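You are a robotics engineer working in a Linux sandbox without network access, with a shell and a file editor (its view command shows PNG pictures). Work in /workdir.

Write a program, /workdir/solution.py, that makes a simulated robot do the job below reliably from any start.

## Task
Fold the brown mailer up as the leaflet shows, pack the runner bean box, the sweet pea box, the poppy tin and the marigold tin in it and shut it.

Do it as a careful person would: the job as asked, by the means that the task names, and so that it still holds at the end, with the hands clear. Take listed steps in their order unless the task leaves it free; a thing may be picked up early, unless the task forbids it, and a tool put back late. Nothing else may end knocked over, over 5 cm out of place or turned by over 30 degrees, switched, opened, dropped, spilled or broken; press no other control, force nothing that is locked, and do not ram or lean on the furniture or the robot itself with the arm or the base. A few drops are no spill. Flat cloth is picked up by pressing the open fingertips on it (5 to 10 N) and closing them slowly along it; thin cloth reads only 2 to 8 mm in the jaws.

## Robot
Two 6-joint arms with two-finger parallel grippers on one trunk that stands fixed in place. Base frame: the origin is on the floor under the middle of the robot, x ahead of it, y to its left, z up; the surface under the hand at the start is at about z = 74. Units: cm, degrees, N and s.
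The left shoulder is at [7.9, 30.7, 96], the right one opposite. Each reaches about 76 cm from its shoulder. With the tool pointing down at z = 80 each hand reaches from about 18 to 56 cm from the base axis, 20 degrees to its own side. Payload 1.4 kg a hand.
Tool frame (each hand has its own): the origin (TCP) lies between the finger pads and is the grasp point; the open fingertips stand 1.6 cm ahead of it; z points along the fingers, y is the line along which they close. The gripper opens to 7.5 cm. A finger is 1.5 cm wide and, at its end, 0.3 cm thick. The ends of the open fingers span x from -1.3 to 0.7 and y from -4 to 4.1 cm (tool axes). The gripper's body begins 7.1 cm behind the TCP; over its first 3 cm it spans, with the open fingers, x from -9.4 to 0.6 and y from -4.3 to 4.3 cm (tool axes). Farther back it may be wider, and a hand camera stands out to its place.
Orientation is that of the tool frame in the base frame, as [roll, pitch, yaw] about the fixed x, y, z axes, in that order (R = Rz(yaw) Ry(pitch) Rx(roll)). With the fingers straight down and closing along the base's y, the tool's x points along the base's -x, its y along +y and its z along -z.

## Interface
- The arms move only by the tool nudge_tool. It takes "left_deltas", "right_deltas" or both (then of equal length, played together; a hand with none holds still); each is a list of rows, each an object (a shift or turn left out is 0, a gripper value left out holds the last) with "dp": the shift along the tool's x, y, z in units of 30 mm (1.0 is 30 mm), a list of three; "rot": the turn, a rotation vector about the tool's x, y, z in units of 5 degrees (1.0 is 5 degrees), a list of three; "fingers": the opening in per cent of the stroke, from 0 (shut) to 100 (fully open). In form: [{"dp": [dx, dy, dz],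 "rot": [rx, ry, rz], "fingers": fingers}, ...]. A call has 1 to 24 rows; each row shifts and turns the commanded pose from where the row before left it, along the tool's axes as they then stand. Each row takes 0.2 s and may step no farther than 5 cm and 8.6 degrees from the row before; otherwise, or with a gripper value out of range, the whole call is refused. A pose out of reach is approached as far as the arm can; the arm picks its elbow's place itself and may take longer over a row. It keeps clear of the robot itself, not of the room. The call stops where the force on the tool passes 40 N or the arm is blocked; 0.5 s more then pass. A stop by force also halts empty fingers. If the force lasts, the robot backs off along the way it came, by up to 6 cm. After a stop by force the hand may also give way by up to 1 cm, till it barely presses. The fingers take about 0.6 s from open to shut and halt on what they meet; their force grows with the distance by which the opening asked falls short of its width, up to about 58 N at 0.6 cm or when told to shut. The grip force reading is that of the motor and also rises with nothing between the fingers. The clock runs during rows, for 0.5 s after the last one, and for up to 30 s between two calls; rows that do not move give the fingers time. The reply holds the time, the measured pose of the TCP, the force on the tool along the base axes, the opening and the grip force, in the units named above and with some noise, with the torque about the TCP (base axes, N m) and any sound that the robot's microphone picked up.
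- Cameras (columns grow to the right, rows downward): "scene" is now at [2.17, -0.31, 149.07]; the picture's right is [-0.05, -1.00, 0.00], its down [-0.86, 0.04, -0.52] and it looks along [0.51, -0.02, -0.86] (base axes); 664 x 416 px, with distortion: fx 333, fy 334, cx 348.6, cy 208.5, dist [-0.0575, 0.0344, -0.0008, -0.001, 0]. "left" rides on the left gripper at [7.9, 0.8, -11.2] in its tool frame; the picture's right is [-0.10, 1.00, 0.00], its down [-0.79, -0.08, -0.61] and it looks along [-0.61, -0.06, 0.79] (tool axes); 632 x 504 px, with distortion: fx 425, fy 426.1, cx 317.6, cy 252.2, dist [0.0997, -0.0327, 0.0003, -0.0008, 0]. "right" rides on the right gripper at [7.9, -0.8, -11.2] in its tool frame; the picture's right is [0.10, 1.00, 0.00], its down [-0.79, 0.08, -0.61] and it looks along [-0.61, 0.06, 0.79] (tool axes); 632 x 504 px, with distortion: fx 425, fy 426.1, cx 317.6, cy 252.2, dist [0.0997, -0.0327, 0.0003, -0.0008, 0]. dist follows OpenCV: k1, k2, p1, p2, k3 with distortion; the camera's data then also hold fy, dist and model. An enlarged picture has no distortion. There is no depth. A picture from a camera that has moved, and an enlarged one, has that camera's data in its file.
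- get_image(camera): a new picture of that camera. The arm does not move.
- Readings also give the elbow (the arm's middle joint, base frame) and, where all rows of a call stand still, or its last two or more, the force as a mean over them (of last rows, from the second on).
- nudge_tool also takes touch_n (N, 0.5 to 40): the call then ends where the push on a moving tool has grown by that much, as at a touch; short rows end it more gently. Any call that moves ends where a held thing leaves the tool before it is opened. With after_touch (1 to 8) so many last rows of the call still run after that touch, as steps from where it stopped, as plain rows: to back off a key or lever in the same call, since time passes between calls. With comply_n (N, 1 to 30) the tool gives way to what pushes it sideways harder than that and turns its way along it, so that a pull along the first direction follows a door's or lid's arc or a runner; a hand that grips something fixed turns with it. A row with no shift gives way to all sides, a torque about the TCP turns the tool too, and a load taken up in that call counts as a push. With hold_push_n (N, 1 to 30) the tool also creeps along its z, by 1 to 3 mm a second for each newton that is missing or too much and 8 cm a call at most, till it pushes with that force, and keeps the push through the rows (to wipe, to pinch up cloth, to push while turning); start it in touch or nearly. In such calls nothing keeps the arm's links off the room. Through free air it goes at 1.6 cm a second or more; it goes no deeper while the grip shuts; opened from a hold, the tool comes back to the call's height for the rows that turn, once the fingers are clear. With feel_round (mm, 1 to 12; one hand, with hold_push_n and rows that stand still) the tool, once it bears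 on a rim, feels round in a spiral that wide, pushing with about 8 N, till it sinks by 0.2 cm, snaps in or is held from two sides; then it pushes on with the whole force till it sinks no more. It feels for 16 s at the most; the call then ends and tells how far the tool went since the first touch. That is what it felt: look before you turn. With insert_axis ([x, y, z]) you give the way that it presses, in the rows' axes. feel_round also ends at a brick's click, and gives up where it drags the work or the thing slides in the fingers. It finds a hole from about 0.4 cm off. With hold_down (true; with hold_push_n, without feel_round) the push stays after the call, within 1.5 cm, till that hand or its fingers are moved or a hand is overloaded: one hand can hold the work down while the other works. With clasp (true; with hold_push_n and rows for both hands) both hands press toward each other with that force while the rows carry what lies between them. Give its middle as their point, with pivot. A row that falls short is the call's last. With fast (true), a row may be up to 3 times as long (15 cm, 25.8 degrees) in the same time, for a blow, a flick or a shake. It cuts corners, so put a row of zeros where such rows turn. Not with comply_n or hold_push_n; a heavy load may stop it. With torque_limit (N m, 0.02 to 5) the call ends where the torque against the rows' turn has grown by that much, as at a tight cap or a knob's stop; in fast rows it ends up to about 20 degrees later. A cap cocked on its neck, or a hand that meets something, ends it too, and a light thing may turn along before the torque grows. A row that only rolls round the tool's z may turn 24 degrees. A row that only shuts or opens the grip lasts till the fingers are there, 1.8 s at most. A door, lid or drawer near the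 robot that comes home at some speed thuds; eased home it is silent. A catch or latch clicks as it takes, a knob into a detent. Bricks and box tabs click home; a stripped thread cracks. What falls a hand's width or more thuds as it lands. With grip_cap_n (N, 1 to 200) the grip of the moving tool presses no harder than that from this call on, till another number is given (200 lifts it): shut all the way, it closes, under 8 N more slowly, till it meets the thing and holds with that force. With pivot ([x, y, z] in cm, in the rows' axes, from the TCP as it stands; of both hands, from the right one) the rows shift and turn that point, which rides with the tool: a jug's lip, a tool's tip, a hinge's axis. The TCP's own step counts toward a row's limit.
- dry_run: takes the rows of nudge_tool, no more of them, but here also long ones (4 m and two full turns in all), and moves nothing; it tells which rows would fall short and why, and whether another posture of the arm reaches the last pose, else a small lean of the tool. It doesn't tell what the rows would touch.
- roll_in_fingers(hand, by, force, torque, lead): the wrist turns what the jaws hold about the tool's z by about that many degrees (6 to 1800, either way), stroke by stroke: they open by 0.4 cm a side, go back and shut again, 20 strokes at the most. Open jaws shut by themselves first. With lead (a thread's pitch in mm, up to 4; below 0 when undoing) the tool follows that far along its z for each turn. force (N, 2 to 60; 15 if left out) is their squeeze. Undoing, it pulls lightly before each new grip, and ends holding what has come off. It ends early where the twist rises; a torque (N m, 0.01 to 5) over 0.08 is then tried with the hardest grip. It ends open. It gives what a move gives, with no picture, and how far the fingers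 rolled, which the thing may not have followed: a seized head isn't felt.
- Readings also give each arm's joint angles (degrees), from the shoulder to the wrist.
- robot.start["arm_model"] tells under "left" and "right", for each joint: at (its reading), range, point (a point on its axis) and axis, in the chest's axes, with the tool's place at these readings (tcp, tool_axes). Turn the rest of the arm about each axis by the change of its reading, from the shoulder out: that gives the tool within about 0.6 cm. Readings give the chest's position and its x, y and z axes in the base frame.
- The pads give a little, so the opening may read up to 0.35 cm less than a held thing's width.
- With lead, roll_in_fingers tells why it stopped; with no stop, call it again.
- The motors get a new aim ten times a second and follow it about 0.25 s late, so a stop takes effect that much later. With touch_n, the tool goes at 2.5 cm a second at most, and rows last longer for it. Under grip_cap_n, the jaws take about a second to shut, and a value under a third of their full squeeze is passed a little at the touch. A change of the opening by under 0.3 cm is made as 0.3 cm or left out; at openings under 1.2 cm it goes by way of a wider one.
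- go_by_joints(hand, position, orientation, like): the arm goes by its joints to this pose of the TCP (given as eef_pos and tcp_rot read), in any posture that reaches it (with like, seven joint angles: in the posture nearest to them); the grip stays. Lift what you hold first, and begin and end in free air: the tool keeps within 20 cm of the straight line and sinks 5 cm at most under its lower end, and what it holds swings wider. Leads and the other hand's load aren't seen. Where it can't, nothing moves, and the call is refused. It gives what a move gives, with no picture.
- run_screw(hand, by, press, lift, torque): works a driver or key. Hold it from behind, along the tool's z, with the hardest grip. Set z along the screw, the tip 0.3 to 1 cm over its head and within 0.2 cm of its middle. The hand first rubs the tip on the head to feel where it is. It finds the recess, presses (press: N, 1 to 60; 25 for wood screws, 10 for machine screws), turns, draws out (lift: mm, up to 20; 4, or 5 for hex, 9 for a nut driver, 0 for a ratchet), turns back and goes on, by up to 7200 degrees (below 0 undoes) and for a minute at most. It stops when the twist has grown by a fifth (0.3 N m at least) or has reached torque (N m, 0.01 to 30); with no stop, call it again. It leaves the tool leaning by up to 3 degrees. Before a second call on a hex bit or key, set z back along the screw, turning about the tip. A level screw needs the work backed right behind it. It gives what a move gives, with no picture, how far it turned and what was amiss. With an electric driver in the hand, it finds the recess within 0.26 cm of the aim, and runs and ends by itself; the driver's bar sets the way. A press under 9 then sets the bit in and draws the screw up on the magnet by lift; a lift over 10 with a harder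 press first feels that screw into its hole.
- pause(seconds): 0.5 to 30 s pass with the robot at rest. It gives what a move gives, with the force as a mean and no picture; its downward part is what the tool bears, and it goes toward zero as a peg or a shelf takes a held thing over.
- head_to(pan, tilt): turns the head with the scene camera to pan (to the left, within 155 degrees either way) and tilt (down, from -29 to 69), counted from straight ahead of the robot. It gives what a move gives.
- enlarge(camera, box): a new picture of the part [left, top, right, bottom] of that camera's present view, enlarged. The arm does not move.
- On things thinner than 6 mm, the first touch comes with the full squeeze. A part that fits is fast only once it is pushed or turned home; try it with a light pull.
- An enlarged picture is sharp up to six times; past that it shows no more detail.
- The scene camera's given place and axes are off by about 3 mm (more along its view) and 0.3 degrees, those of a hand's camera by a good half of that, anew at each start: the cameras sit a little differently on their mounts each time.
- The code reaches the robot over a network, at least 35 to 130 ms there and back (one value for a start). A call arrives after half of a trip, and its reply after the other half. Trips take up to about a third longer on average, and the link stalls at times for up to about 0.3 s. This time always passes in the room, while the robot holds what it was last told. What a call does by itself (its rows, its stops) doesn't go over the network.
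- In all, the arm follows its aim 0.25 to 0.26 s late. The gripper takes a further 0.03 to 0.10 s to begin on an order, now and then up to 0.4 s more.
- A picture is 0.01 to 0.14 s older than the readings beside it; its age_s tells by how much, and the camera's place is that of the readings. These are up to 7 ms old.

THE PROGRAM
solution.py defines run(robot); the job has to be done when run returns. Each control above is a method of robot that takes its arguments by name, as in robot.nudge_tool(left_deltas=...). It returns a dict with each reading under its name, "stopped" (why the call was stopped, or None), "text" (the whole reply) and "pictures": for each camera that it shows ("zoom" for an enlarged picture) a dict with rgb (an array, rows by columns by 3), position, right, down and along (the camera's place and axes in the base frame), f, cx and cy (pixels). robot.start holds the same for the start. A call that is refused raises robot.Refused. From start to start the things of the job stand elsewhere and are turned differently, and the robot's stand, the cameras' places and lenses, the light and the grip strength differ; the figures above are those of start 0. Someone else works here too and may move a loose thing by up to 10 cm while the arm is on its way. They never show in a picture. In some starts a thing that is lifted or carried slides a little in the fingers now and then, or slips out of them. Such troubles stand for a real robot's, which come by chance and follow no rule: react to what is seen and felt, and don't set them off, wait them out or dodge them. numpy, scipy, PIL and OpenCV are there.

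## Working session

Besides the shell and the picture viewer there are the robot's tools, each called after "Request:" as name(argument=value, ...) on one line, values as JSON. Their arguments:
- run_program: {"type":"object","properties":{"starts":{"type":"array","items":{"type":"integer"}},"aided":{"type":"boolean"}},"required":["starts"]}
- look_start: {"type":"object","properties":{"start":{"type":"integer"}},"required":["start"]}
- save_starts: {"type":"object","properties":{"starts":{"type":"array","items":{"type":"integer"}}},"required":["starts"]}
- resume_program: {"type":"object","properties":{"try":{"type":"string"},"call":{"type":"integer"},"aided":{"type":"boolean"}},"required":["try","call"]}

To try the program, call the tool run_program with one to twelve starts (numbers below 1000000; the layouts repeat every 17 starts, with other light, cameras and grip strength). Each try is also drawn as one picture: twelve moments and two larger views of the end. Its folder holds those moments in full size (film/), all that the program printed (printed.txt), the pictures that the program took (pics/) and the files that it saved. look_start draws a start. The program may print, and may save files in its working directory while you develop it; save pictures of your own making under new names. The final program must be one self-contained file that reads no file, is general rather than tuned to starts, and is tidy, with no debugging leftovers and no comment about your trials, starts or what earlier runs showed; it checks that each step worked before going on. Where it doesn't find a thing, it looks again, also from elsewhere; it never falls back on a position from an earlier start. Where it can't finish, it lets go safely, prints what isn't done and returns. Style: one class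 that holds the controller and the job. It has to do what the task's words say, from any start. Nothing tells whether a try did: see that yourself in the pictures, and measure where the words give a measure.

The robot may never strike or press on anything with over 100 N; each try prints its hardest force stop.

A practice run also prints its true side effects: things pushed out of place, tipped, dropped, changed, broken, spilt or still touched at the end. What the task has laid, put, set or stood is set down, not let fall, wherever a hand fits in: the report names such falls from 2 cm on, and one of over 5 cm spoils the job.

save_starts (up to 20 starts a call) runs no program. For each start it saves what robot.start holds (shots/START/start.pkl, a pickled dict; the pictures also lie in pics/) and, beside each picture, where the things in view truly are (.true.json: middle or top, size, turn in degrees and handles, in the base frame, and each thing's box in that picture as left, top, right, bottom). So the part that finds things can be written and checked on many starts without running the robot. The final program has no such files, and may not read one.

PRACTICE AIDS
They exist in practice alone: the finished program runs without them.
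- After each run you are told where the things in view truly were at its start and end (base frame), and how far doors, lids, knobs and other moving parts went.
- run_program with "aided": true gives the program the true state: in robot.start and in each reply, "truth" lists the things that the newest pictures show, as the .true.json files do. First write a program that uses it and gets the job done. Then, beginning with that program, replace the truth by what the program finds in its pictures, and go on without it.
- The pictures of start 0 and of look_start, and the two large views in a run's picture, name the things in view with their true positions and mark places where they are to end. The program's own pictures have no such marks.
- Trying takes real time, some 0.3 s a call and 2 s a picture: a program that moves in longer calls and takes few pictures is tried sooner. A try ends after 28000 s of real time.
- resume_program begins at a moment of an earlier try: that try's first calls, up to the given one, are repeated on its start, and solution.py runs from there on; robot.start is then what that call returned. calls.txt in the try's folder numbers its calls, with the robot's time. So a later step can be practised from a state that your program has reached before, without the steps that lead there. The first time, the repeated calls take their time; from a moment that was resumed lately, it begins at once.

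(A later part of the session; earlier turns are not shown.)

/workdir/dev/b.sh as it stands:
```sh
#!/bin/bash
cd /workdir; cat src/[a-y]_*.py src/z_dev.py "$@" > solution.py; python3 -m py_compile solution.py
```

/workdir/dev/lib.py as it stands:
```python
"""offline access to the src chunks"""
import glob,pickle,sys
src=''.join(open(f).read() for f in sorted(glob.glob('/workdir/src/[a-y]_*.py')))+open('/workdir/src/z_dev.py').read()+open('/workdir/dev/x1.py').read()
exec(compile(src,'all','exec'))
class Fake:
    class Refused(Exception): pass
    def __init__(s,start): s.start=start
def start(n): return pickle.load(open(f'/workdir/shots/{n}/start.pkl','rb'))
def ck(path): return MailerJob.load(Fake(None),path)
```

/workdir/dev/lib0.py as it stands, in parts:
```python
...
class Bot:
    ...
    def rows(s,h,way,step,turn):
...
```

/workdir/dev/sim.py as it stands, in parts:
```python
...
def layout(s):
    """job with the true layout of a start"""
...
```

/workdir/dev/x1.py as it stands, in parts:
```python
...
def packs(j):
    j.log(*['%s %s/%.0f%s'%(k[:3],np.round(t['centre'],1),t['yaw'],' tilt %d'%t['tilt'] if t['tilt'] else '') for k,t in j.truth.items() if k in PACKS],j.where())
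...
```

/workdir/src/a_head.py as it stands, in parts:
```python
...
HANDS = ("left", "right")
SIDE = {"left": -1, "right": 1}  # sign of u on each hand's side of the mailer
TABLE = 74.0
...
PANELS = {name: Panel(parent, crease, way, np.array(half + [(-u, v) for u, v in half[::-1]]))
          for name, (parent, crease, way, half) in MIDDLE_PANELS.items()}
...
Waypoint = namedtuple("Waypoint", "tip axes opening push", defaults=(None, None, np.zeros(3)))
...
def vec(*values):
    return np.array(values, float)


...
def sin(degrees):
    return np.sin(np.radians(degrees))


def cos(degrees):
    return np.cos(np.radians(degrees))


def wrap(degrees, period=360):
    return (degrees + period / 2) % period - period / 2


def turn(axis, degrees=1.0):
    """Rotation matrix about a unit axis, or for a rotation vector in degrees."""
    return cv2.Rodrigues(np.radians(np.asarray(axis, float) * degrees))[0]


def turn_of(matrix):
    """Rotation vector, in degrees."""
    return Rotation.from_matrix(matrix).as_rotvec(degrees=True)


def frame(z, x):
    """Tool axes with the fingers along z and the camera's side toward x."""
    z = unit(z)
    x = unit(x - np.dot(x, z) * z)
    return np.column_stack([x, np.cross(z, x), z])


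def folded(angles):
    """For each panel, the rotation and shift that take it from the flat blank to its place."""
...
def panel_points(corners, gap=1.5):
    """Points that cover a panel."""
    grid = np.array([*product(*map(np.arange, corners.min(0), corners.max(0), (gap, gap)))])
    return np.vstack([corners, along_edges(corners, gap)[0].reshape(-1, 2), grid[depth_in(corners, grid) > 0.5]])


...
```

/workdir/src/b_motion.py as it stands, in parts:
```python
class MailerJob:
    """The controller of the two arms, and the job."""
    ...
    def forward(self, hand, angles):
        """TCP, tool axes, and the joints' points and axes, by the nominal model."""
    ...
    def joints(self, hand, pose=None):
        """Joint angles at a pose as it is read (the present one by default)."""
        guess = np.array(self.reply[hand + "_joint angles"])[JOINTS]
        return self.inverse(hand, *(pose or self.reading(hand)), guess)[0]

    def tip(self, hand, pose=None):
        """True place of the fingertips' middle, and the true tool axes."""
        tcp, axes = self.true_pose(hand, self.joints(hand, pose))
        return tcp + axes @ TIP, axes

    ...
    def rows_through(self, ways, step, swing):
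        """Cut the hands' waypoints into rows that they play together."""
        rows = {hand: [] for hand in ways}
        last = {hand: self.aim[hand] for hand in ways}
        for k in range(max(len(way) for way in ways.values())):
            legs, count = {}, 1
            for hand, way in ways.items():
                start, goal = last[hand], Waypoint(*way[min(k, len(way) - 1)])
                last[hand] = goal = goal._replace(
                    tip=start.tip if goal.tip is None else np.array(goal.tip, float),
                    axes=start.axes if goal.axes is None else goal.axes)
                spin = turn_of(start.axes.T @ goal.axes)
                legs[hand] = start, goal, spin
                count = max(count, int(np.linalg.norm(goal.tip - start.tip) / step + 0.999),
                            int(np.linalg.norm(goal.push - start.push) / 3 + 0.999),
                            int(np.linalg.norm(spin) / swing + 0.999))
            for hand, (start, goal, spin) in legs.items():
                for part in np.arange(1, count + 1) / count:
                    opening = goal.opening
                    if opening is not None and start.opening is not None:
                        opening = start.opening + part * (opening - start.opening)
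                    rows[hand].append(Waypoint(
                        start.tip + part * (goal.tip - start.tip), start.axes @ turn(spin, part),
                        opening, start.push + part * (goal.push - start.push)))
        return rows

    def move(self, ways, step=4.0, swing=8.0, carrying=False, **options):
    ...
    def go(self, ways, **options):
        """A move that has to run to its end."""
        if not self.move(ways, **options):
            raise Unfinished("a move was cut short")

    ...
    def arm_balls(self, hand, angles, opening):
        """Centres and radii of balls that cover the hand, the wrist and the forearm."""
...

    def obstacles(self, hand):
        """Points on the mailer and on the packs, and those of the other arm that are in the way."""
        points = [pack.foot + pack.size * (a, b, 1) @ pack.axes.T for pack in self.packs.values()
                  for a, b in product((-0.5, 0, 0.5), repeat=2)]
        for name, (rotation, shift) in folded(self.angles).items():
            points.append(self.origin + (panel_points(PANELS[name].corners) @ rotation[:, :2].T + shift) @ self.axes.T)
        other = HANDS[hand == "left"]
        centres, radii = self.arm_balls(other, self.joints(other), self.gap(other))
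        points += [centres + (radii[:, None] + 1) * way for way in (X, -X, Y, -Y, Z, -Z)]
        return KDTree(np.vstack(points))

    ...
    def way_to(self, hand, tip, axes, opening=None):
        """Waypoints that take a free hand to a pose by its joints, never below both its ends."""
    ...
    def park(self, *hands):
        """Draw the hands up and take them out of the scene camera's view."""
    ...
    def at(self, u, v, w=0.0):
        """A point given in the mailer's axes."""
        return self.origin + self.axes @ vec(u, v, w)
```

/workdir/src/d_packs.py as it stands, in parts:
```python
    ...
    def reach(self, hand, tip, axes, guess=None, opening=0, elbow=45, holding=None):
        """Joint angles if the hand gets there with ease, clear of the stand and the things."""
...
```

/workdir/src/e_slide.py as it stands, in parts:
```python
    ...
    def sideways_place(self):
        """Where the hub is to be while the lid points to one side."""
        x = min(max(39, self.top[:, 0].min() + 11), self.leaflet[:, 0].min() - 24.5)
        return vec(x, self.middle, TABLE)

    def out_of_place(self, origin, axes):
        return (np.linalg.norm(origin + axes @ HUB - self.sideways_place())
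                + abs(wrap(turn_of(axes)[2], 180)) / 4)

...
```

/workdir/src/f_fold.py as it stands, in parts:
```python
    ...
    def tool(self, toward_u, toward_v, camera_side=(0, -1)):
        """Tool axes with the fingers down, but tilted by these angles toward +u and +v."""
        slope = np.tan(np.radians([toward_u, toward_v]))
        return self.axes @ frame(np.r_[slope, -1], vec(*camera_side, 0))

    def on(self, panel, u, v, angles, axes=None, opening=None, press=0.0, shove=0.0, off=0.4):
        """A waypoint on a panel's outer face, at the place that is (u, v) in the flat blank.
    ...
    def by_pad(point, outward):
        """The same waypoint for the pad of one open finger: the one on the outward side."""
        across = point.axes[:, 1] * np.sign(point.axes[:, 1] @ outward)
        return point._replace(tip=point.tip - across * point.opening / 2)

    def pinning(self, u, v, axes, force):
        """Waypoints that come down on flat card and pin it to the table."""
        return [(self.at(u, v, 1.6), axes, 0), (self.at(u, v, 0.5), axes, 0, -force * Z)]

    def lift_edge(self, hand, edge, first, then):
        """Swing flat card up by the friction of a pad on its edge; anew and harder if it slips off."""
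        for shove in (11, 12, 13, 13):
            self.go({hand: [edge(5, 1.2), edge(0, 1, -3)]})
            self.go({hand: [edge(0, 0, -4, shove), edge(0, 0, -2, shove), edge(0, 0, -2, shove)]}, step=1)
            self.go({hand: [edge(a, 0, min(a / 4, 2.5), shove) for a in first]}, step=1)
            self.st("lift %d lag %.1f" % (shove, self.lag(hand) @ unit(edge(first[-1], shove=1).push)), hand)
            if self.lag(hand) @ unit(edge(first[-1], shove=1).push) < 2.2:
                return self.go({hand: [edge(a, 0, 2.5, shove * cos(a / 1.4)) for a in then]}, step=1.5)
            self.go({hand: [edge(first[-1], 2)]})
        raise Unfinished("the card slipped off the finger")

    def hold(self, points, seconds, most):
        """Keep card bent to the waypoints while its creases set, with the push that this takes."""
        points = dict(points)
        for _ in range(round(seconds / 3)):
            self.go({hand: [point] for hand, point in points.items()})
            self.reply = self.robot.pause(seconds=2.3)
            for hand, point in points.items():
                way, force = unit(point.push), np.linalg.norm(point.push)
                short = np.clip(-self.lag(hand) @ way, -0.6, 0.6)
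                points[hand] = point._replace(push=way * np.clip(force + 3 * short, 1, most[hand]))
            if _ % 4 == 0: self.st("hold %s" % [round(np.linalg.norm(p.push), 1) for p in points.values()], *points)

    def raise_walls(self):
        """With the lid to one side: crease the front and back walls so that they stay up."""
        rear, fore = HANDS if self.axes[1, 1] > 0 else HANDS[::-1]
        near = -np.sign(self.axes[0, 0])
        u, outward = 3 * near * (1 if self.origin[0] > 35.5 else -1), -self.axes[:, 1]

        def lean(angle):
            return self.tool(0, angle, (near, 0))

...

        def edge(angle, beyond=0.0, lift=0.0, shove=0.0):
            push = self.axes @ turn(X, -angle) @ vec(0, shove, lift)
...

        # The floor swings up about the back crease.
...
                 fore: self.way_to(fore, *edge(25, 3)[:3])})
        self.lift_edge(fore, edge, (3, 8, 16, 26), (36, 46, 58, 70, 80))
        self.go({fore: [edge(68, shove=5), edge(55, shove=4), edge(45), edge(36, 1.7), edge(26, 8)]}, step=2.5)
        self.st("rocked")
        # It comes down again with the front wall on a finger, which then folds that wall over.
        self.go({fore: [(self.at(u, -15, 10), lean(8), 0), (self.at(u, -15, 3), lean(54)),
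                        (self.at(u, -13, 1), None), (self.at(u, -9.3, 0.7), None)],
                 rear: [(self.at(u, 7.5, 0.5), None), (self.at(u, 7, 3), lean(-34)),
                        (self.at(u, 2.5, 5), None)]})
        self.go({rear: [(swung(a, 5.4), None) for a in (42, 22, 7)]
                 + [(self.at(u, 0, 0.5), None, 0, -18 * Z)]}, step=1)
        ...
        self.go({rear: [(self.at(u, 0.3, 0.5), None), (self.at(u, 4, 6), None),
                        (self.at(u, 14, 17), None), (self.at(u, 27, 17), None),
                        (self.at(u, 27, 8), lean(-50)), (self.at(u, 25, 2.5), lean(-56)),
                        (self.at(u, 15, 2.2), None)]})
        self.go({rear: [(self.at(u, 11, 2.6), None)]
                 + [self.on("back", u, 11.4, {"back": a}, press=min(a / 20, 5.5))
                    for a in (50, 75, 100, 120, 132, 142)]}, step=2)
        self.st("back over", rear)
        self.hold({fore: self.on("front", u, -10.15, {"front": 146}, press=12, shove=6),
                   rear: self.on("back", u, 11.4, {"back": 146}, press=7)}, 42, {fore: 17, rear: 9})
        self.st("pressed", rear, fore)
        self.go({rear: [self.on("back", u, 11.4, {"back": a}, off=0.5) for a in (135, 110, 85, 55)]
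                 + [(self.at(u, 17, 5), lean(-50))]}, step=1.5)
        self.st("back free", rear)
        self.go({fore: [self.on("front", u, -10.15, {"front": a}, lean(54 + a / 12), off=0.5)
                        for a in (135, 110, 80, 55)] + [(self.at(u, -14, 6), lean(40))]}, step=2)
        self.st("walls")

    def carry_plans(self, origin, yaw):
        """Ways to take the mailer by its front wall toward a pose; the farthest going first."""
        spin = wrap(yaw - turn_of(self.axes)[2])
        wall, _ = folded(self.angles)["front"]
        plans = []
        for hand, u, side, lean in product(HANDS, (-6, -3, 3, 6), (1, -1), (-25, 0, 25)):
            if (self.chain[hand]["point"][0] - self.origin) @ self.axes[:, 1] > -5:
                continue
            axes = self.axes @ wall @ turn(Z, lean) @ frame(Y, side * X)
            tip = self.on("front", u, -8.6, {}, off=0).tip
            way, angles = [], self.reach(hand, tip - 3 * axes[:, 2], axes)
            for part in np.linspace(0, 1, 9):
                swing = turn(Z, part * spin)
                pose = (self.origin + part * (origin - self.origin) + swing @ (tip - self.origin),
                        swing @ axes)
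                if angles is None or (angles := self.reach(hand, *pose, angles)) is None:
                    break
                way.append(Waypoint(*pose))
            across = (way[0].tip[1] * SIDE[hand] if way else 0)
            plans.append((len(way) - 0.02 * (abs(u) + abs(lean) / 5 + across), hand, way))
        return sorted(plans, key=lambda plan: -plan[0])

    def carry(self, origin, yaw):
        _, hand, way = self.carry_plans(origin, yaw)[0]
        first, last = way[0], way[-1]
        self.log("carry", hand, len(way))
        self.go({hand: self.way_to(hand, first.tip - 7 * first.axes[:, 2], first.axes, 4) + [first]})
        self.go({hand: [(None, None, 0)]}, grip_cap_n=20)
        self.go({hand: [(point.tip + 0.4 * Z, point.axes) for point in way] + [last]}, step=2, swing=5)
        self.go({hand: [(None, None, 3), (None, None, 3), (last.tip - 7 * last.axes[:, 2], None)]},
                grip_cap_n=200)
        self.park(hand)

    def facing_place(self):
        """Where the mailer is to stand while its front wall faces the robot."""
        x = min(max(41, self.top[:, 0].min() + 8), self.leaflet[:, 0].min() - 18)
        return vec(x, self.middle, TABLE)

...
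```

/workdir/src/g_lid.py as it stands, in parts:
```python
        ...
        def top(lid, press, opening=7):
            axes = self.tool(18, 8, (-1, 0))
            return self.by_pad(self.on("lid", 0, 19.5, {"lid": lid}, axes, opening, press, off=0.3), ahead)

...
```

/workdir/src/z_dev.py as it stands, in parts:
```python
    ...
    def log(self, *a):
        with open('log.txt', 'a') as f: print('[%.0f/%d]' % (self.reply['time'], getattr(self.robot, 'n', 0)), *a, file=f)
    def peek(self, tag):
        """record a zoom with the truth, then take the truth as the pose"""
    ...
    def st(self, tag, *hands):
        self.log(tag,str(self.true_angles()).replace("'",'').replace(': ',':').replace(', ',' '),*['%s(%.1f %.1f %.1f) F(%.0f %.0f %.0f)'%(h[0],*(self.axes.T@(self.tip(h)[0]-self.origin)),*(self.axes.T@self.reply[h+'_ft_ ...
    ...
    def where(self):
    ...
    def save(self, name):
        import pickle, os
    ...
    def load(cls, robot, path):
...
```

View /workdir/pics/sheet.png

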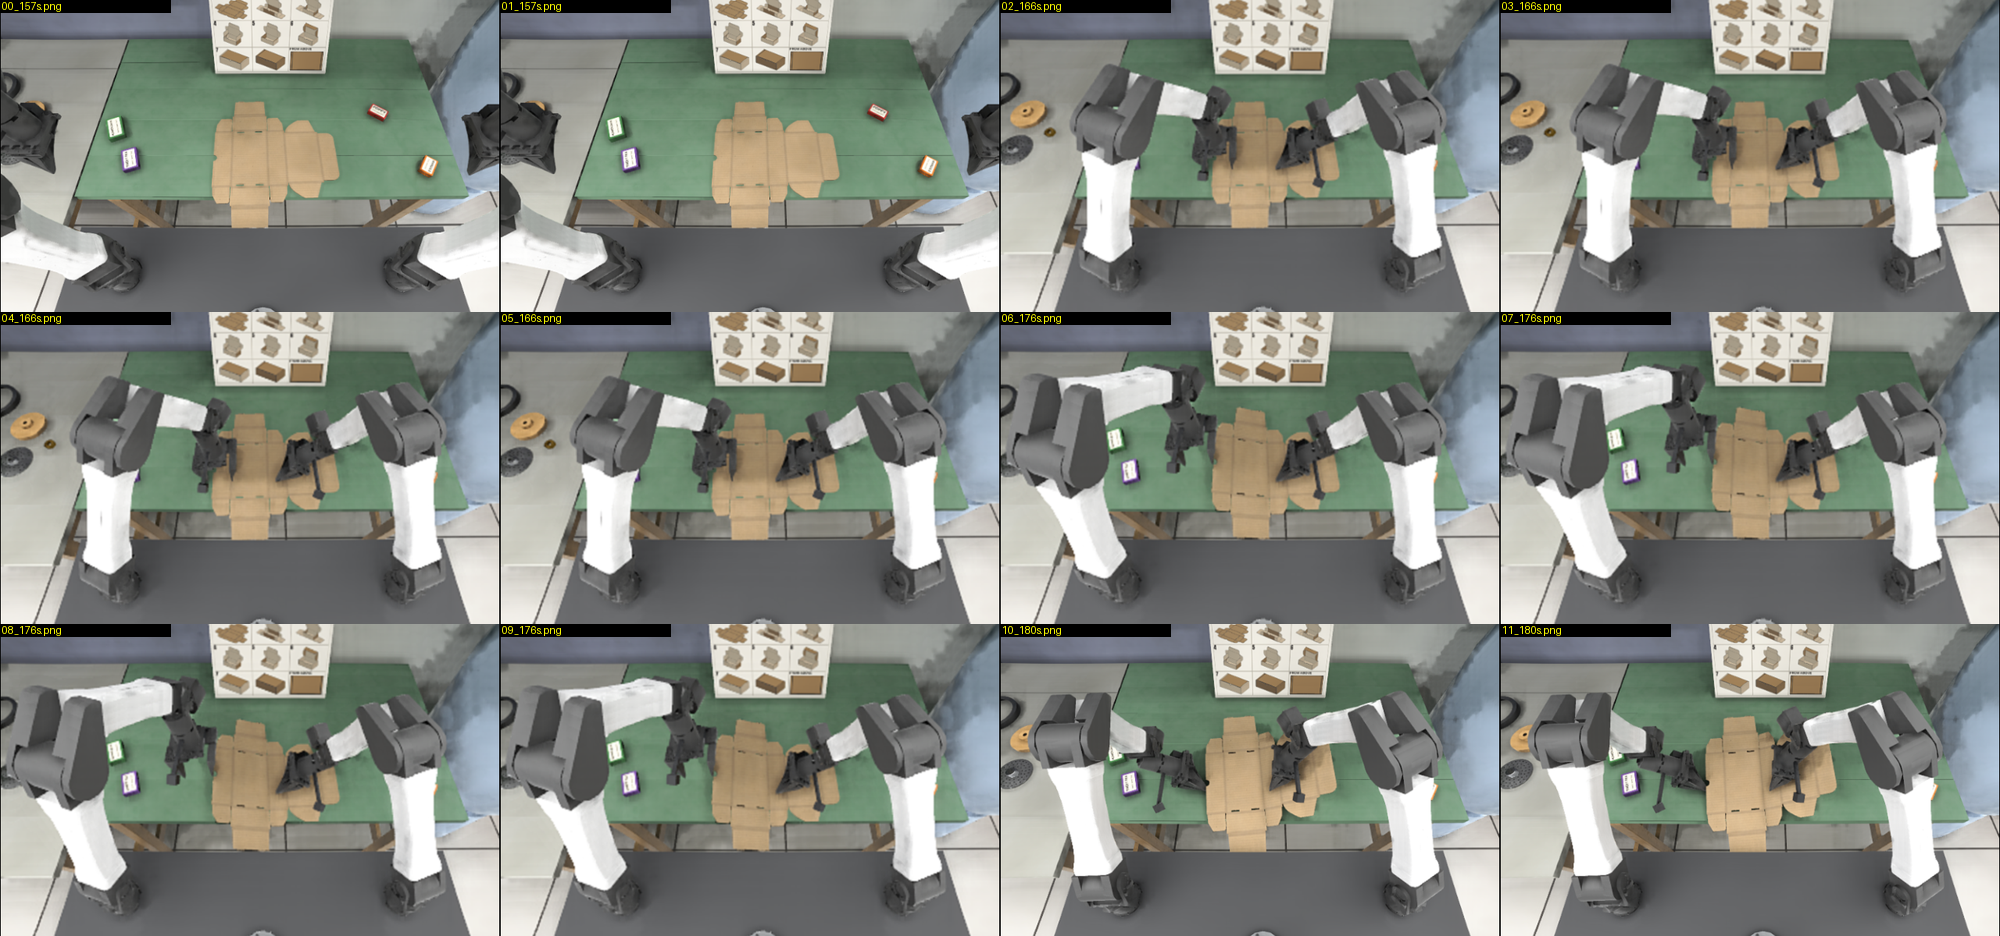

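```bash
cd /workdir && python3 - <<'EOF'
p='src/b_motion.py'; s=open(p).read()
old=s[s.index("            for hand, (start, goal, spin) in legs.items():\n                for part in np.arange"):s.index("        return rows\n")]
new='''            part = 0
            while part < 1:
                stride = 1 / count
                for start, goal, _ in legs.values():
                    sink = max(start.tip[2] - goal.tip[2], 1e-6)
                    stride = min(stride, max(0.4 * (start.tip[2] - part * sink - TABLE), 0.6) / sink)
                part = part + stride if part + stride < 0.999 else 1
                for hand, (start, goal, spin) in legs.items():
                    opening = goal.opening
                    if opening is not None and start.opening is not None:
                        opening = start.opening + part * (opening - start.opening)
                    rows[hand].append(Waypoint(
                        start.tip + part * (goal.tip - start.tip), start.axes @ turn(spin, part),
                        opening, start.push + part * (goal.push - start.push)))
'''
s=s.replace(old,new).replace('"""Cut the hands\' waypoints into rows that they play together."""','"""Cut the hands\' waypoints into rows that they play together, slowing down toward the table."""')
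open(p,'w').write(s)
EOF
cat > dev/e34.py <<'EOF'
@guarded
def run(robot):
    j=MailerJob.load(robot,'060_start6/A'); self=j
    rear, fore = HANDS if self.axes[1, 1] > 0 else HANDS[::-1]
    near = -np.sign(self.axes[0, 0])
    u, outward = 3 * near * (1 if self.origin[0] > 35.5 else -1), -self.axes[:, 1]
    def lean(angle): return self.tool(0, angle, (near, 0))
    def swung(angle, radius): return self.at(u, 5.65 - radius * cos(angle), radius * sin(angle))
    def edge(angle, beyond=0.0, lift=0.0, shove=0.0):
        push = self.axes @ turn(X, -angle) @ vec(0, shove, lift)
        return self.by_pad(Waypoint(swung(angle, 17.1 + beyond), lean(5), 7.5, push), outward)
    def rel(tag):
        b,f=j.truth['back wall']['now'],j.truth['front wall']['now']; t,R=j.tip(fore); y=R[:,1]*np.sign(R[:,1]@outward)
        p=j.axes.T@(t+y*7.5/2-j.origin); e=vec(5.65-11.3*cos(b)-5.8*cos(b+f),11.3*sin(b)+5.8*sin(b+f)); d=p[1:]-e
        j.log(tag,'%.1f/%.1f  along %.2f up %.2f lean %.0f'%(b,f,d@vec(-cos(b+f),sin(b+f)),d@vec(sin(b+f),cos(b+f)),np.degrees(np.arcsin(R[:,2]@j.axes[:,1]))),(j.axes.T@j.reply[fore+'_ft_force']).round(),j.where())
    self.go({rear: self.way_to(rear, self.at(u, 7.5, 8), lean(-50), 0) + self.pinning(u, 7.5, lean(-50), 18),
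             fore: self.way_to(fore, *edge(25, 3)[:3])}); hand=fore; shove=11
    self.go({hand: [edge(5, 1.2), edge(0, 1, -3)]}); rel('down')
    self.go({hand: [edge(0, 0, -4, shove), edge(0, 0, -2, shove), edge(0, 0, -2, shove)]}, step=1); rel('shove')
    self.go({hand: [edge(a, 0, min(a / 4, 2.5), shove) for a in (3,8,16,26)]}, step=1); rel(26)
    for a in (32,38,44,50,56,62,70,80):
        self.go({hand: [edge(a, 0, 2.5, shove * cos(a / 1.4))]}, step=1.5); rel(a)
EOF
dev/b.sh dev/x1.py dev/e34.py
```

```text
(no output)
```

Request:
resume_program(try="060_start6", call=107, aided=true)

```text
start 6: the program ran to its end; ended at 179 s after 13 calls; force stops 0; side effects: seed mailer back is still touched; picture: runs/066_start6/film.png
truly, at the start (base frame, cm): brown mailer middle [46.3, -3.5, 74.1], turned -104.0 degrees; runner bean box middle [61.3, 25.4, 75.0], turned -72.0 degrees; brown mailer inside top [46.7, -3.6, 74.3], turned -104.0 degrees; sweet pea box middle [38.4, 27.0, 74.9], turned -17.0 degrees; poppy tin middle [58.5, -40.3, 74.8], turned -125.0 degrees; marigold tin middle [50.7, -28.8, 74.8], turned -82.0 degrees; brown mailer left front ear middle [41.1, 10.4, 74.1], turned to -0.0 degrees (shut 90.0, open 0.0); brown mailer front wall middle [38.1, -1.4, 74.1], turned to 0.0 degrees (shut 90.0, open 0.0); brown mailer left outer wall middle [49.5, 9.1, 74.1], turned to -0.0 degrees (shut 90.0, open 0.0); brown mailer left wall top middle [50.3, 12.3, 74.1], turned to 0.0 degrees (shut 90.0, open 0.0); brown mailer left inner wall middle [51.1, 15.4, 74.1], turned to 0.0 degrees (shut 90.0, open 0.0); brown mailer right front ear middle [35.2, -13.3, 74.1], turned to -0.0 degrees (shut 90.0, open 0.0); brown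 mailer left back ear middle [57.5, 6.3, 74.1], turned to 0.0 degrees (shut 90.0, open 0.0); brown mailer back wall middle [54.6, -5.6, 74.1], turned to -0.0 degrees (shut 90.0, open 0.0); brown mailer right inner wall middle [41.6, -22.3, 74.1], turned to 0.0 degrees (shut 90.0, open 0.0); brown mailer right outer wall middle [43.2, -16.1, 74.1], turned to -0.0 degrees (shut 90.0, open 0.0)
truly, at the end (base frame, cm): brown mailer middle [41.4, -0.2, 79.7], turned -179.0 degrees; runner bean box middle [51.7, 49.4, 75.0], turned 23.0 degrees; brown mailer inside top [41.4, -0.5, 79.3], turned -179.0 degrees; sweet pea box middle [40.0, 41.7, 74.9], turned 19.0 degrees; poppy tin middle [58.5, -40.3, 74.8], turned -125.0 degrees; marigold tin middle [37.6, -51.9, 74.8], turned 145.0 degrees; brown mailer back wall middle [41.4, -4.6, 74.2], turned to 74.3 degrees (shut 90.0, open 0.0); brown mailer front wall middle [41.4, 1.7, 87.9], turned to 7.4 degrees (shut 90.0, open 0.0); brown mailer right back ear middle [29.2, -4.7, 74.2], turned to -2.2 degrees (shut 90.0, open 0.0); brown mailer lid middle [41.5, -13.0, 74.2], turned to 0.3 degrees (shut 90.0, open 0.0); brown mailer right front ear middle [29.1, 1.5, 87.9], turned to 0.0 degrees (shut 90.0, open 0.0); brown mailer right lid wing middle [30.5, -13.3, 74.3], turned to 0.1 degrees (shut 90.0, open 0.0); brown mailer right outer wall middle [28.4, -0.5, 79.8], turned to 2.4 degrees (shut 90.0, open 0.0); brown mailer right wall top middle [25.1, -0.7, 79.8], turned to 0.0 degrees (shut 90.0, open 0.0); brown mailer tuck flap middle [41.7, -21.0, 74.2], turned to 0.0 degrees (shut 90.0, open 0.0); brown mailer left back ear middle [53.6, -4.3, 74.2], turned to 0.3 degrees (shut 90.0, open 0.0)
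truly, parts that move: brown mailer left front ear turns from 90 (shut) to 0 (open) degrees: -0 at the start, -0 to -0 on the way, 0 at the end; brown mailer front wall turns from 90 (shut) to 0 (open) degrees: 0 at the start, 0 to 7.4 on the way, 7.4 at the end; brown mailer left outer wall turns from 90 (shut) to 0 (open) degrees: -0 at the start, -0 to -0 on the way, -0 at the end; brown mailer left wall top turns from 90 (shut) to 0 (open) degrees: 0 at the start, 0 to 0 on the way, 0 at the end; brown mailer left inner wall turns from 90 (shut) to 0 (open) degrees: 0 at the start, 0 to 0 on the way, 0 at the end; brown mailer right front ear turns from 90 (shut) to 0 (open) degrees: -0 at the start, -0 to -0 on the way, 0 at the end; brown mailer left back ear turns from 90 (shut) to 0 (open) degrees: 0 at the start, 0 to 0.3 on the way, 0.3 at the end; brown mailer back wall turns from 90 (shut) to 0 (open) degrees: -0 at the start, -0 to 74.3 on the way, 74.3 at the end
```

```bash
cd /workdir && d=$(ls -d runs/* | tail -1); cut -c1-200 $d/log.txt
```

```text
[167/110] down -0.0/-0.0  along 1.50 up 0.09 lean 4 [-3.  1.  4.] box -0.4 -0.1 0.2/-0
[169/111] shove -0.0/-0.0  along -0.64 up 0.15 lean 7 [  2. -11.   2.] box -0.4 -0.1 0.2/-0
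[171/112] 26 21.8/7.4  along -0.46 up 0.44 lean 6 [  3. -11.   1.] box -0.4 0.4 2.3/-0 tilt 22
[172/113] 32 27.4/7.4  along -0.39 up 0.56 lean 6 [-3. -7.  2.] box -0.4 0.6 2.8/-0 tilt 28
[173/114] 38 33.8/7.4  along -0.34 up 0.54 lean 5 [ 1. -8.  4.] box -0.4 1.0 3.3/-0 tilt 34
[174/115] 44 39.3/7.4  along -0.26 up 0.61 lean 6 [-3. -7.  3.] box -0.5 1.3 3.8/-0 tilt 40
[175/116] 50 45.5/7.4  along -0.20 up 0.58 lean 6 [-2. -7.  4.] box -0.5 1.7 4.2/-0 tilt 46
[176/117] 56 51.3/7.4  along -0.12 up 0.57 lean 5 [-5. -3.  6.] box -0.4 2.2 4.6/-0 tilt 52
[177/118] 62 56.6/7.4  along -0.10 up 0.58 lean 4 [ 4. -9.  4.] box -0.4 2.6 4.9/-0 tilt 57
[178/119] 70 63.7/7.4  along -0.03 up 0.57 lean 4 [ 4. -8.  4.] box -0.4 3.2 5.3/-0 tilt 64
[179/120] 80 74.3/7.4  along 0.10 up 0.49 lean 4 [ 4. -8.  3.] box -0.5 4.2 5.7/-0 tilt 74
```

```bash
cd /workdir && python3 - <<'EOF'
p='src/f_fold.py'; s=open(p).read()
s=s.replace("edge(a, 0, 2.5, shove * cos(a / 1.4)) for a in then]}, step=1.5)","edge(a, 0, 2.5, shove) for a in then]}, step=1.2)")
s=s.replace("for shove in (11, 12, 13, 13):","for shove in (12, 13, 13, 14):")
s=s.replace("(36, 46, 58, 70, 80))","(36, 46, 58, 70, 82))")
open(p,'w').write(s)
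p='src/e_slide.py'; s=open(p).read()
s=s.replace("self.top[:, 0].min() + 11)","self.top[:, 0].min() + 14.5)").replace("180)) / 4)","180)) / 5)")
open(p,'w').write(s)
EOF
cat > dev/e34.py <<'EOF'
@guarded
def run(robot):
    j=MailerJob.load(robot,'060_start6/A')
    j.raise_walls(); j.park(); j.peek('walls'); j.save('walls')
EOF
dev/b.sh dev/x1.py dev/e34.py
```

```text
(no output)
```

Request:
resume_program(try="060_start6", call=107, aided=true)

```text
start 6: the program ran to its end; ended at 260 s after 50 calls; force stops 0; side effects: none; picture: runs/067_start6/film.png
truly, at the start (base frame, cm): brown mailer middle [46.3, -3.5, 74.1], turned -104.0 degrees; runner bean box middle [61.3, 25.4, 75.0], turned -72.0 degrees; brown mailer inside top [46.7, -3.6, 74.3], turned -104.0 degrees; sweet pea box middle [38.4, 27.0, 74.9], turned -17.0 degrees; poppy tin middle [58.5, -40.3, 74.8], turned -125.0 degrees; marigold tin middle [50.7, -28.8, 74.8], turned -82.0 degrees; brown mailer left front ear middle [41.1, 10.4, 74.1], turned to -0.0 degrees (shut 90.0, open 0.0); brown mailer front wall middle [38.1, -1.4, 74.1], turned to 0.0 degrees (shut 90.0, open 0.0); brown mailer left outer wall middle [49.5, 9.1, 74.1], turned to -0.0 degrees (shut 90.0, open 0.0); brown mailer left wall top middle [50.3, 12.3, 74.1], turned to 0.0 degrees (shut 90.0, open 0.0); brown mailer left inner wall middle [51.1, 15.4, 74.1], turned to 0.0 degrees (shut 90.0, open 0.0); brown mailer right front ear middle [35.2, -13.3, 74.1], turned to -0.0 degrees (shut 90.0, open 0.0); brown mailer left back ear middle [57.5, 6.3, 74.1], turned to 0.0 degrees (shut 90.0, open 0.0); brown mailer back wall middle [54.6, -5.6, 74.1], turned to -0.0 degrees (shut 90.0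, open 0.0); brown mailer right inner wall middle [41.6, -22.3, 74.1], turned to 0.0 degrees (shut 90.0, open 0.0); brown mailer right outer wall middle [43.2, -16.1, 74.1], turned to -0.0 degrees (shut 90.0, open 0.0)
truly, at the end (base frame, cm): brown mailer middle [41.5, 2.2, 74.2], turned -173.0 degrees; runner bean box middle [51.7, 49.4, 75.0], turned 23.0 degrees; brown mailer inside top [41.5, 1.8, 74.3], turned -173.0 degrees; sweet pea box middle [40.0, 41.7, 74.9], turned 19.0 degrees; poppy tin middle [58.5, -40.3, 74.8], turned -125.0 degrees; marigold tin middle [37.6, -51.9, 74.8], turned 145.0 degrees; brown mailer right lid wing middle [31.1, -3.9, 85.3], turned to 0.1 degrees (shut 90.0, open 0.0); brown mailer right front ear middle [28.7, 6.9, 76.9], turned to -8.7 degrees (shut 90.0, open 0.0)
truly, parts that move: brown mailer left front ear turns from 90 (shut) to 0 (open) degrees: -0 at the start, -9.2 to -0 on the way, -8.7 at the end; brown mailer front wall turns from 90 (shut) to 0 (open) degrees: 0 at the start, 0 to 145.1 on the way, 86.6 at the end; brown mailer left outer wall turns from 90 (shut) to 0 (open) degrees: -0 at the start, -0 to -0 on the way, -0 at the end; brown mailer left wall top turns from 90 (shut) to 0 (open) degrees: 0 at the start, 0 to 0 on the way, 0 at the end; brown mailer left inner wall turns from 90 (shut) to 0 (open) degrees: 0 at the start, 0 to 0 on the way, 0 at the end; brown mailer right front ear turns from 90 (shut) to 0 (open) degrees: -0 at the start, -20.2 to -0 on the way, -8.7 at the end; brown mailer left back ear turns from 90 (shut) to 0 (open) degrees: 0 at the start, 0 to 0.5 on the way, 0.5 at the end; brown mailer back wall turns from 90 (shut) to 0 (open) degrees: -0 at the start,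 -0 to 139.7 on the way, 83.1 at the end
```

```bash
cd /workdir && d=$(ls -d runs/* | tail -1); cut -c1-200 $d/log.txt
```

```text
[172/112] lift 12 lag 0.6 {fw:8 bw:21 row:2} l(3.2 -5.5 7.5) F(3 -14 2) box -0.4 0.4 2.2/-0 tilt 21
[178/114] rocked {bw:25 row:3} box -0.4 0.5 2.5/-0 tilt 25
[189/118] front over {lfe:-4 fw:137 rfe:-4 bw:24} l(2.8 -3.3 2.2) F(1 -5 10) box -0.4 0.0 0.1/-0
[199/121] back over {lfe:-9 fw:142 rfe:-12 bw:133 l:18 tf:-4} r(3.4 1.2 4.2) F(1 3 4) box -0.8 -1.0 0.1/3
[202/123] hold [np.float64(11.6), np.float64(7.6)] {fw:145 rfe:-18 bw:136 l:15 rbe:-3 tf:-4} l(2.6 -3.7 1.9) F(-1 -8 13) r(3.4 1.1 4.0) F(1 3 6) box -0.8 -1.0 0.1/3
[217/131] hold [np.float64(4.4), np.float64(7.6)] {fw:145 rfe:-20 bw:139 l:12 rbe:-7 tf:-4} l(2.5 -3.6 2.1) F(1 -8 7) r(3.4 0.9 3.8) F(1 3 8) box -0.8 -0.9 0.1/3
[232/139] hold [np.float64(1.0), np.float64(7.0)] {fw:141 rfe:-14 bw:140 l:10 rbe:-8 tf:-4} l(2.5 -3.4 2.6) F(-0 -7 1) r(3.4 0.9 3.7) F(1 4 7) box -0.9 -0.8 0.1/2
[246/147] hold [np.float64(1.0), np.float64(6.5)] {fw:141 rfe:-14 bw:140 l:10 rbe:-8 tf:-4} l(2.5 -3.3 2.6) F(-1 -6 2) r(3.4 1.0 3.7) F(1 4 7) box -0.9 -0.8 0.1/2
[250/149] pressed {fw:141 rfe:-14 bw:140 l:10 rbe:-8 tf:-4} r(3.4 1.0 3.7) F(2 3 6) l(2.5 -3.3 2.6) F(-0 -5 2) box -0.9 -0.8 0.1/2
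[254/150] back free {lfe:-9 fw:129 rfe:-9 bw:84 l:23 tf:-4} r(3.4 17.0 4.7) F(-0 0 -2) box -0.7 0.5 0.2/3
[256/151] walls {lfe:-9 fw:87 rfe:-9 bw:83 l:23 tf:-4} box -0.7 1.8 0.2/6
[259/157] PEEK walls 41.5 2.2/-173 lfe:-9 front:87 rfe:-9 back:83 lid:23 flap:-4 stale 14 
[259/157] CHECKPOINT walls 067_start6 call 157
```

```bash
cd /workdir && python3 - <<'EOF'
p='src/f_fold.py'; s=open(p).read()
old=s[s.index("    def hold(self, points"):s.index("    def raise_walls(self):")]
s=s.replace(old,"")
old=s[s.index('''        self.hold({fore:'''):s.index('''        self.st("pressed"''')]
new='''        press = 10
        for _ in range(8):
            self.go({fore: [self.on("front", u, -10.15, {"front": 145}, press=press, shove=5)],
                     rear: [self.on("back", u, 11.4, {"back": 146}, press=8)]}, step=1)
            self.reply = self.robot.pause(seconds=4.5)
            press = np.clip(press + 4 * (self.tip(fore)[0][2] - TABLE - 2.2), 4, 15)
        self.log("press", press)
'''
s=s.replace(old,new)
s=s.replace("(36, 46, 58, 70, 82))","(36, 46, 58, 70, 82, 93))")
s=s.replace("[edge(68, shove=5), edge(55, shove=4), edge(45), edge(36, 1.7), edge(26, 8)]","[edge(80, shove=8), edge(66, shove=6), edge(52), edge(42, 1.7), edge(28, 8)]")
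old=s[s.index("        plans = []\n        for hand, u, side, lean"):s.index("    def carry(self, origin, yaw):")]
new='''        card, plans = KDTree(self.card_points()), []
        for hand, u, side, lean in product(HANDS, (-6, -3, 3, 6), (1, -1), (-25, 0, 25)):
            if (self.chain[hand]["point"][0] - self.origin) @ self.axes[:, 1] > -5:
                continue
            axes = self.axes @ wall @ turn(Z, lean) @ frame(Y, side * X)
            tip = self.on("front", u, -8.6, {}, off=0).tip
            way, angles = [], self.reach(hand, tip - 3 * axes[:, 2], axes)
            for part in np.linspace(0, 1, 9):
                swing, place = turn(Z, part * spin), self.origin + part * (origin - self.origin)
                pose = place + swing @ (tip - self.origin), swing @ axes
                if angles is None or (angles := self.reach(hand, *pose, angles)) is None:
                    break
                centres, radii = (balls[-8:] for balls in self.arm_balls(hand, angles, 0))
                if np.min(card.query(self.origin + (centres - place) @ swing)[0] - radii) < 1.2:
                    break
                way.append(Waypoint(*pose))
            across = (way[0].tip[1] * SIDE[hand] if way else 0)
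            plans.append((len(way) - 0.02 * (abs(u) + abs(lean) / 5 + across), hand, way))
        return sorted(plans, key=lambda plan: -plan[0])

'''
s=s.replace(old,new)
open(p,'w').write(s)
p='src/b_motion.py'; s=open(p).read()
old=s[s.index("    def obstacles(self, hand):"):s.index("        other = HANDS[hand == \"left\"]")]
new='''    def card_points(self):
        """Points that cover the mailer as it now stands."""
        return self.origin + np.vstack([panel_points(PANELS[name].corners) @ rotation[:, :2].T + shift
                                        for name, (rotation, shift) in folded(self.angles).items()]) @ self.axes.T

    def obstacles(self, hand):
        """Points on the mailer, on the packs and round the other arm."""
        points = [self.card_points()] + [pack.foot + pack.size * (a, b, 1) @ pack.axes.T
                                         for pack in self.packs.values() for a, b in product((-0.5, 0, 0.5), repeat=2)]
'''
s=s.replace(old,new)
open(p,'w').write(s)
EOF
cat > /tmp/t.py <<'EOF'
exec(open('/workdir/dev/sim.py').read())
import time
for s,x,y,yaw,lid in ((1,40.5,1.1,-1,0),(1,40.5,1.1,-1,21),(13,33,7,-175,0),(11,47,0,172,0),(6,41.5,2.2,-173,0)):
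    j=layout(s); j.packs={}; j.origin=vec(x,y,TABLE); j.axes=turn(Z,yaw); j.angles={'front':87,'back':83,'lid':lid}
    out=[]
    for k in range(4):
        goal=j.facing_place(); t=time.time(); _,h,way=j.carry_plans(goal,-90)[0]
        if len(way)<2: out.append('stuck'); break
        part=(len(way)-1)/8; j.origin=j.origin+part*(goal-j.origin); j.axes=turn(Z,part*wrap(-90-turn_of(j.axes)[2]))@j.axes
        out.append('%s %d -> %.0f'%(h[0],len(way),turn_of(j.axes)[2]))
        if part==1: break
    print(s,lid,out,round(time.time()-t,1))
EOF
python3 /tmp/t.py
```

```text
1 0 ['r 7 -> -68', 'l 9 -> -90'] 0.2
1 21 ['r 7 -> -68', 'l 9 -> -90'] 0.2
13 0 ['l 8 -> -101', 'l 9 -> -90'] 0.4
11 0 ['l 7 -> -114', 'r 9 -> -90'] 0.2
6 0 ['l 7 -> -111', 'l 9 -> -90'] 0.2
```

```bash
cd /workdir && cat > /tmp/t.py <<'EOF'
exec(open('/workdir/dev/sim.py').read())
j=ck('060_start1/walls'); print(j.angles, j.errors['right'][:6])
card=KDTree(j.card_points())
for sc,h,way in j.carry_plans(j.facing_place(),-90)[:4]:
    q=j.reach(h,way[0].tip,way[0].axes); c,r=j.arm_balls(h,q,0)
    print(round(sc,2),h,len(way),j.axes.T@(way[0].tip-j.origin),j.axes.T@way[0].axes[:,2],j.axes.T@way[0].axes[:,0],q.round(),(card.query(c)[0]-r)[-8:].round(1))
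    print(((c-j.origin)@j.axes)[-4:].round(1).tolist())
EOF
python3 /tmp/t.py; sed -n '126,131p' runs/060_start1/calls.txt; ls runs/060_start1/film; python3 - <<'EOF'
import cv2
a=cv2.imread('/workdir/runs/060_start1/film/10_263s.png') 
EOF
```

```text
{'left wing': 0.1, 'left back ear': -1.2, 'lid': 20.7, 'flap': 0.1, 'back': 80.9, 'left outer': -0.0, 'left top': 0.0, 'left inner': 0.0, 'right wing': 0.0, 'left front ear': -42.8, 'right back ear': -1.2, 'right outer': 0.0, 'front': 96.9, 'right front ear': -42.8, 'right top': 0.1, 'right inner': 0.0} [-0.21 -0.14  0.86 -2.65 -0.48 -6.89]
6.02 right 6 [-3.   -5.3   3.07] [ 0.   -0.12 -0.99] [-1.  0.  0.] [38. 51. 75. 57. 95. 39.] [ 4.2  3.   7.2  7.2  7.1  4.9  8.4 11.9]
[[-4.1, -7.6, 21.2], [1.6, -3.0, 28.3], [-2.0, -5.9, 30.3], [-5.6, -8.8, 32.4]]
5.96 right 6 [-6.   -5.3   3.07] [ 0.   -0.12 -0.99] [-1.  0.  0.] [41. 47. 84. 53. 95. 42.] [ 4.2  3.   7.3  7.6  7.4  4.9  8.6 12.5]
[[-6.9, -7.8, 21.2], [-1.4, -3.0, 28.3], [-4.8, -5.9, 30.7], [-8.1, -8.8, 33.1]]
5.92 right 6 [ 3.   -5.3   3.07] [ 0.42 -0.11 -0.9 ] [-0.91 -0.05 -0.42] [ 40.  43.  91.  30. 111.  36.] [ 4.1  3.   6.4  3.3  7.4  6.   9.8 13.9]
[[-5.9, -7.6, 18.9], [-2.5, -4.6, 28.1], [-5.8, -7.4, 30.8], [-9.0, -10.2, 33.4]]
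5.87 right 6 [ 6.   -5.3   3.07] [ 0.42 -0.11 -0.9 ] [-0.91 -0.05 -0.42] [ 37.  48.  83.  33. 110.  34.] [ 4.1  3.   6.4  3.2  7.2  5.9  9.6 13.2]
[[-3.0, -7.3, 18.8], [0.4, -4.6, 28.1], [-3.1, -7.4, 30.4], [-6.6, -10.1, 32.8]]
126 250.7 s enlarge
127 255.3 s nudge_tool
128 257.8 s nudge_tool
129 261.8 s nudge_tool
130 263.5 s nudge_tool
131 267.6 s nudge_tool
00_0s.png
01_12s.png
02_31s.png
03_54s.png
04_73s.png
05_94s.png
06_117s.png
07_137s.png
08_162s.png
09_218s.png
10_264s.png
11_289s.png[ WARN:0@0.014] global loadsave.cpp:275 findDecoder imread_('/workdir/runs/060_start1/film/10_263s.png'): can't open/read file: check file path/integrity
```

```bash
cd /workdir && python3 - <<'EOF'
import cv2,numpy as np,glob
a=cv2.imread('/workdir/runs/060_start1/film/10_264s.png'); print(a.shape)
z=sorted(glob.glob('runs/060_start1/pics/*zoom.png')); print(z[-13:])
b=cv2.imread(z[-12]); 
a=cv2.resize(a[40:400,180:660],None,fx=2,fy=2,interpolation=cv2.INTER_CUBIC)
b=cv2.resize(b,(int(b.shape[1]*720/b.shape[0]),720))
cv2.imwrite('pics/a.png',np.hstack([a[:720],b]))
EOF
```

```text
(400, 640, 3)
['runs/060_start1/pics/127_zoom.png', 'runs/060_start1/pics/150_zoom.png', 'runs/060_start1/pics/151_zoom.png', 'runs/060_start1/pics/152_zoom.png', 'runs/060_start1/pics/153_zoom.png', 'runs/060_start1/pics/162_zoom.png', 'runs/060_start1/pics/163_zoom.png', 'runs/060_start1/pics/164_zoom.png', 'runs/060_start1/pics/165_zoom.png', 'runs/060_start1/pics/174_zoom.png', 'runs/060_start1/pics/175_zoom.png', 'runs/060_start1/pics/176_zoom.png', 'runs/060_start1/pics/177_zoom.png']
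```

View /workdir/pics/a.png

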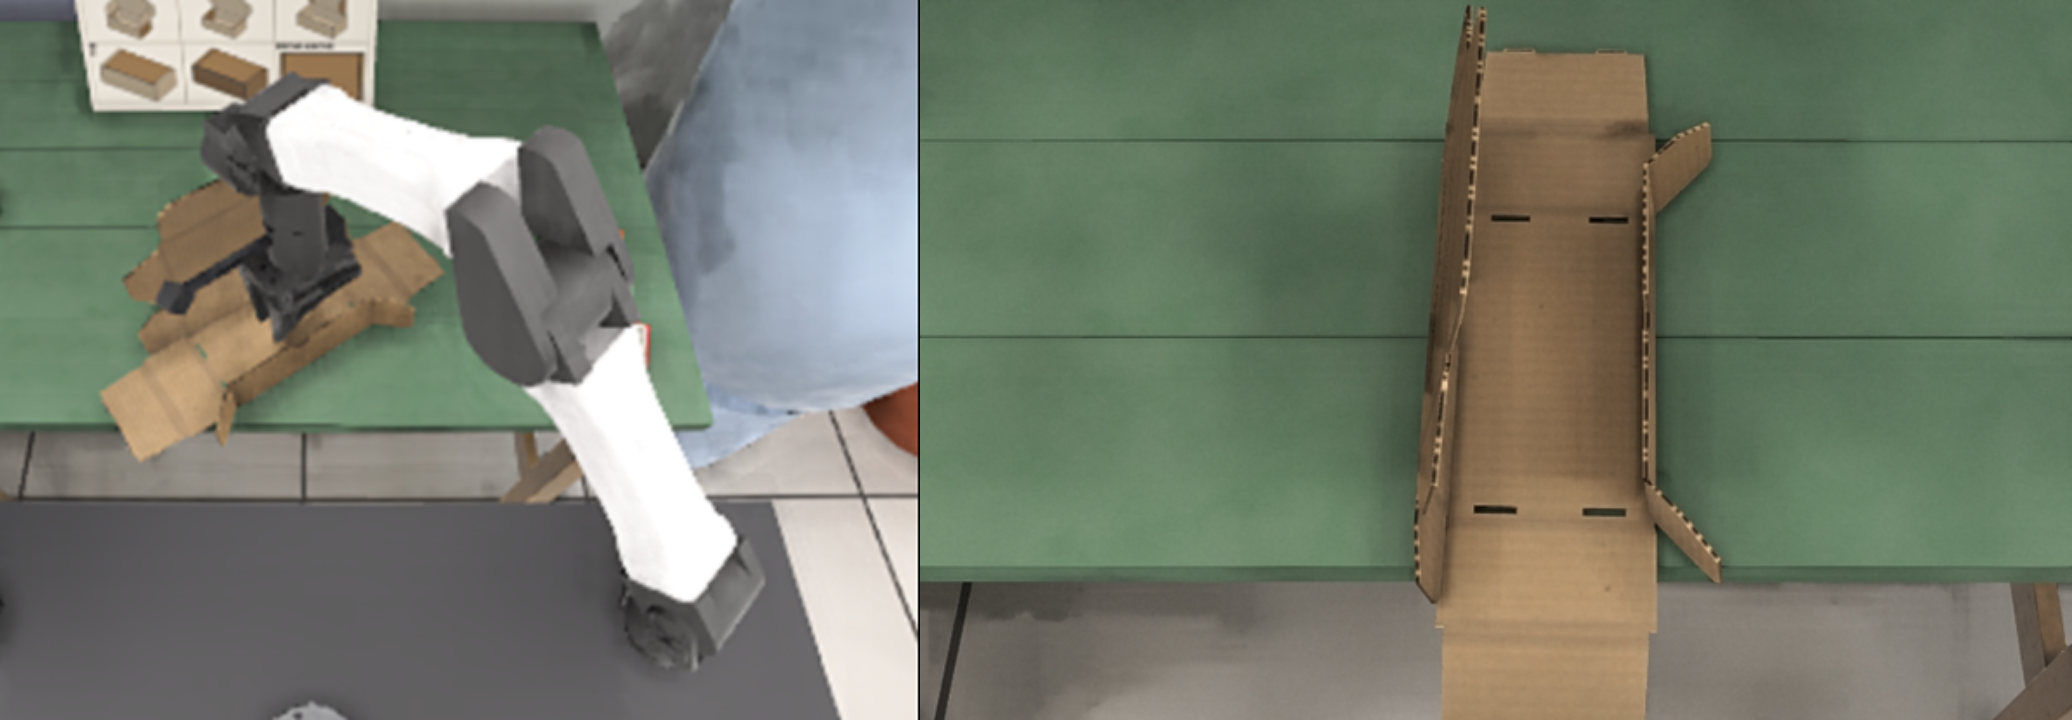

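```bash
cd /workdir && cat > /tmp/t.py <<'EOF'
exec(open('/workdir/dev/sim.py').read())
j=ck('060_start1/walls')
for h in HANDS:
  for q in ([0,50,75,57,90,0],[38,51,75,57,95,39],[0,40,90,10,60,-50]):
    q=vec(*q); tcp,ax,p,a=j.forward(h,q); W=tcp+ax@(-4.4,0,-16.6)
    print(h,q,'J3',p[2],'J4',p[3],'J5',p[4],'W',W,'a5',a[4],'dot',a[4]@(W-p[3]),'x',ax[:,0])
print(j.joints('right',None), j.truth['brown mailer'])
EOF
python3 /tmp/t.py
```

```text
left [ 0. 50. 75. 57. 90.  0.] J3 [ 28.19  30.02 112.96] J4 [ 51.7   30.02 103.82] J5 [55.39 30.02 96.29] W [51.44 30.02 96.39] a5 [ 1.    0.   -0.03] dot 0.0018152718786482527 x [-1.    0.    0.03]
left [38. 51. 75. 57. 95. 39.] J3 [ 23.71  16.15 112.6 ] J4 [ 42.11   1.78 103.05] J5 [44.92 -0.41 95.46] W [41.81  2.03 95.64] a5 [ 0.79 -0.61 -0.05] dot -0.000977163467160057 x [-1.   -0.01 -0.01]
left [  0.  40.  90.  10.  60. -50.] J3 [ 24.94  30.02 116.21] J4 [ 47.56  30.02 105.06] J5 [ 55.35  30.02 101.93] W [52.34 30.01 99.37] a5 [0.77 0.   0.64] dot 0.003940049546262905 x [-0.25  0.66 -0.71]
right [ 0. 50. 75. 57. 90.  0.] J3 [ 28.19 -29.97 112.96] J4 [ 51.71 -29.98 103.82] J5 [ 55.39 -29.98  96.29] W [ 51.45 -29.98  96.39] a5 [-1.    0.    0.03] dot -0.0003841128485893013 x [-1.    0.    0.03]
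right [38. 51. 75. 57. 95. 39.] J3 [ 23.71 -16.11 112.6 ] J4 [ 42.11  -1.74 103.05] J5 [44.92  0.45 95.46] W [41.81 -1.99 95.64] a5 [-0.79 -0.61  0.05] dot 0.0021061248255912907 x [-1.    0.01 -0.01]
right [  0.  40.  90.  10.  60. -50.] J3 [ 24.94 -29.97 116.21] J4 [ 47.57 -29.98 105.06] J5 [ 55.35 -29.98 101.93] W [ 52.34 -29.97  99.37] a5 [-0.77  0.   -0.64] dot -0.002097435203962912 x [-0.25 -0.66 -0.71]
[-33.1    6.83  99.04  76.59  90.66 -26.48] {'name': 'brown mailer', 'centre': [40.5, 1.1, 74.1], 'size': [20.1, 11.3, 0.3], 'yaw': -1.0, 'tilt': 0, 'foot_top_z': [74.0, 74.3], 'when': 126}
```

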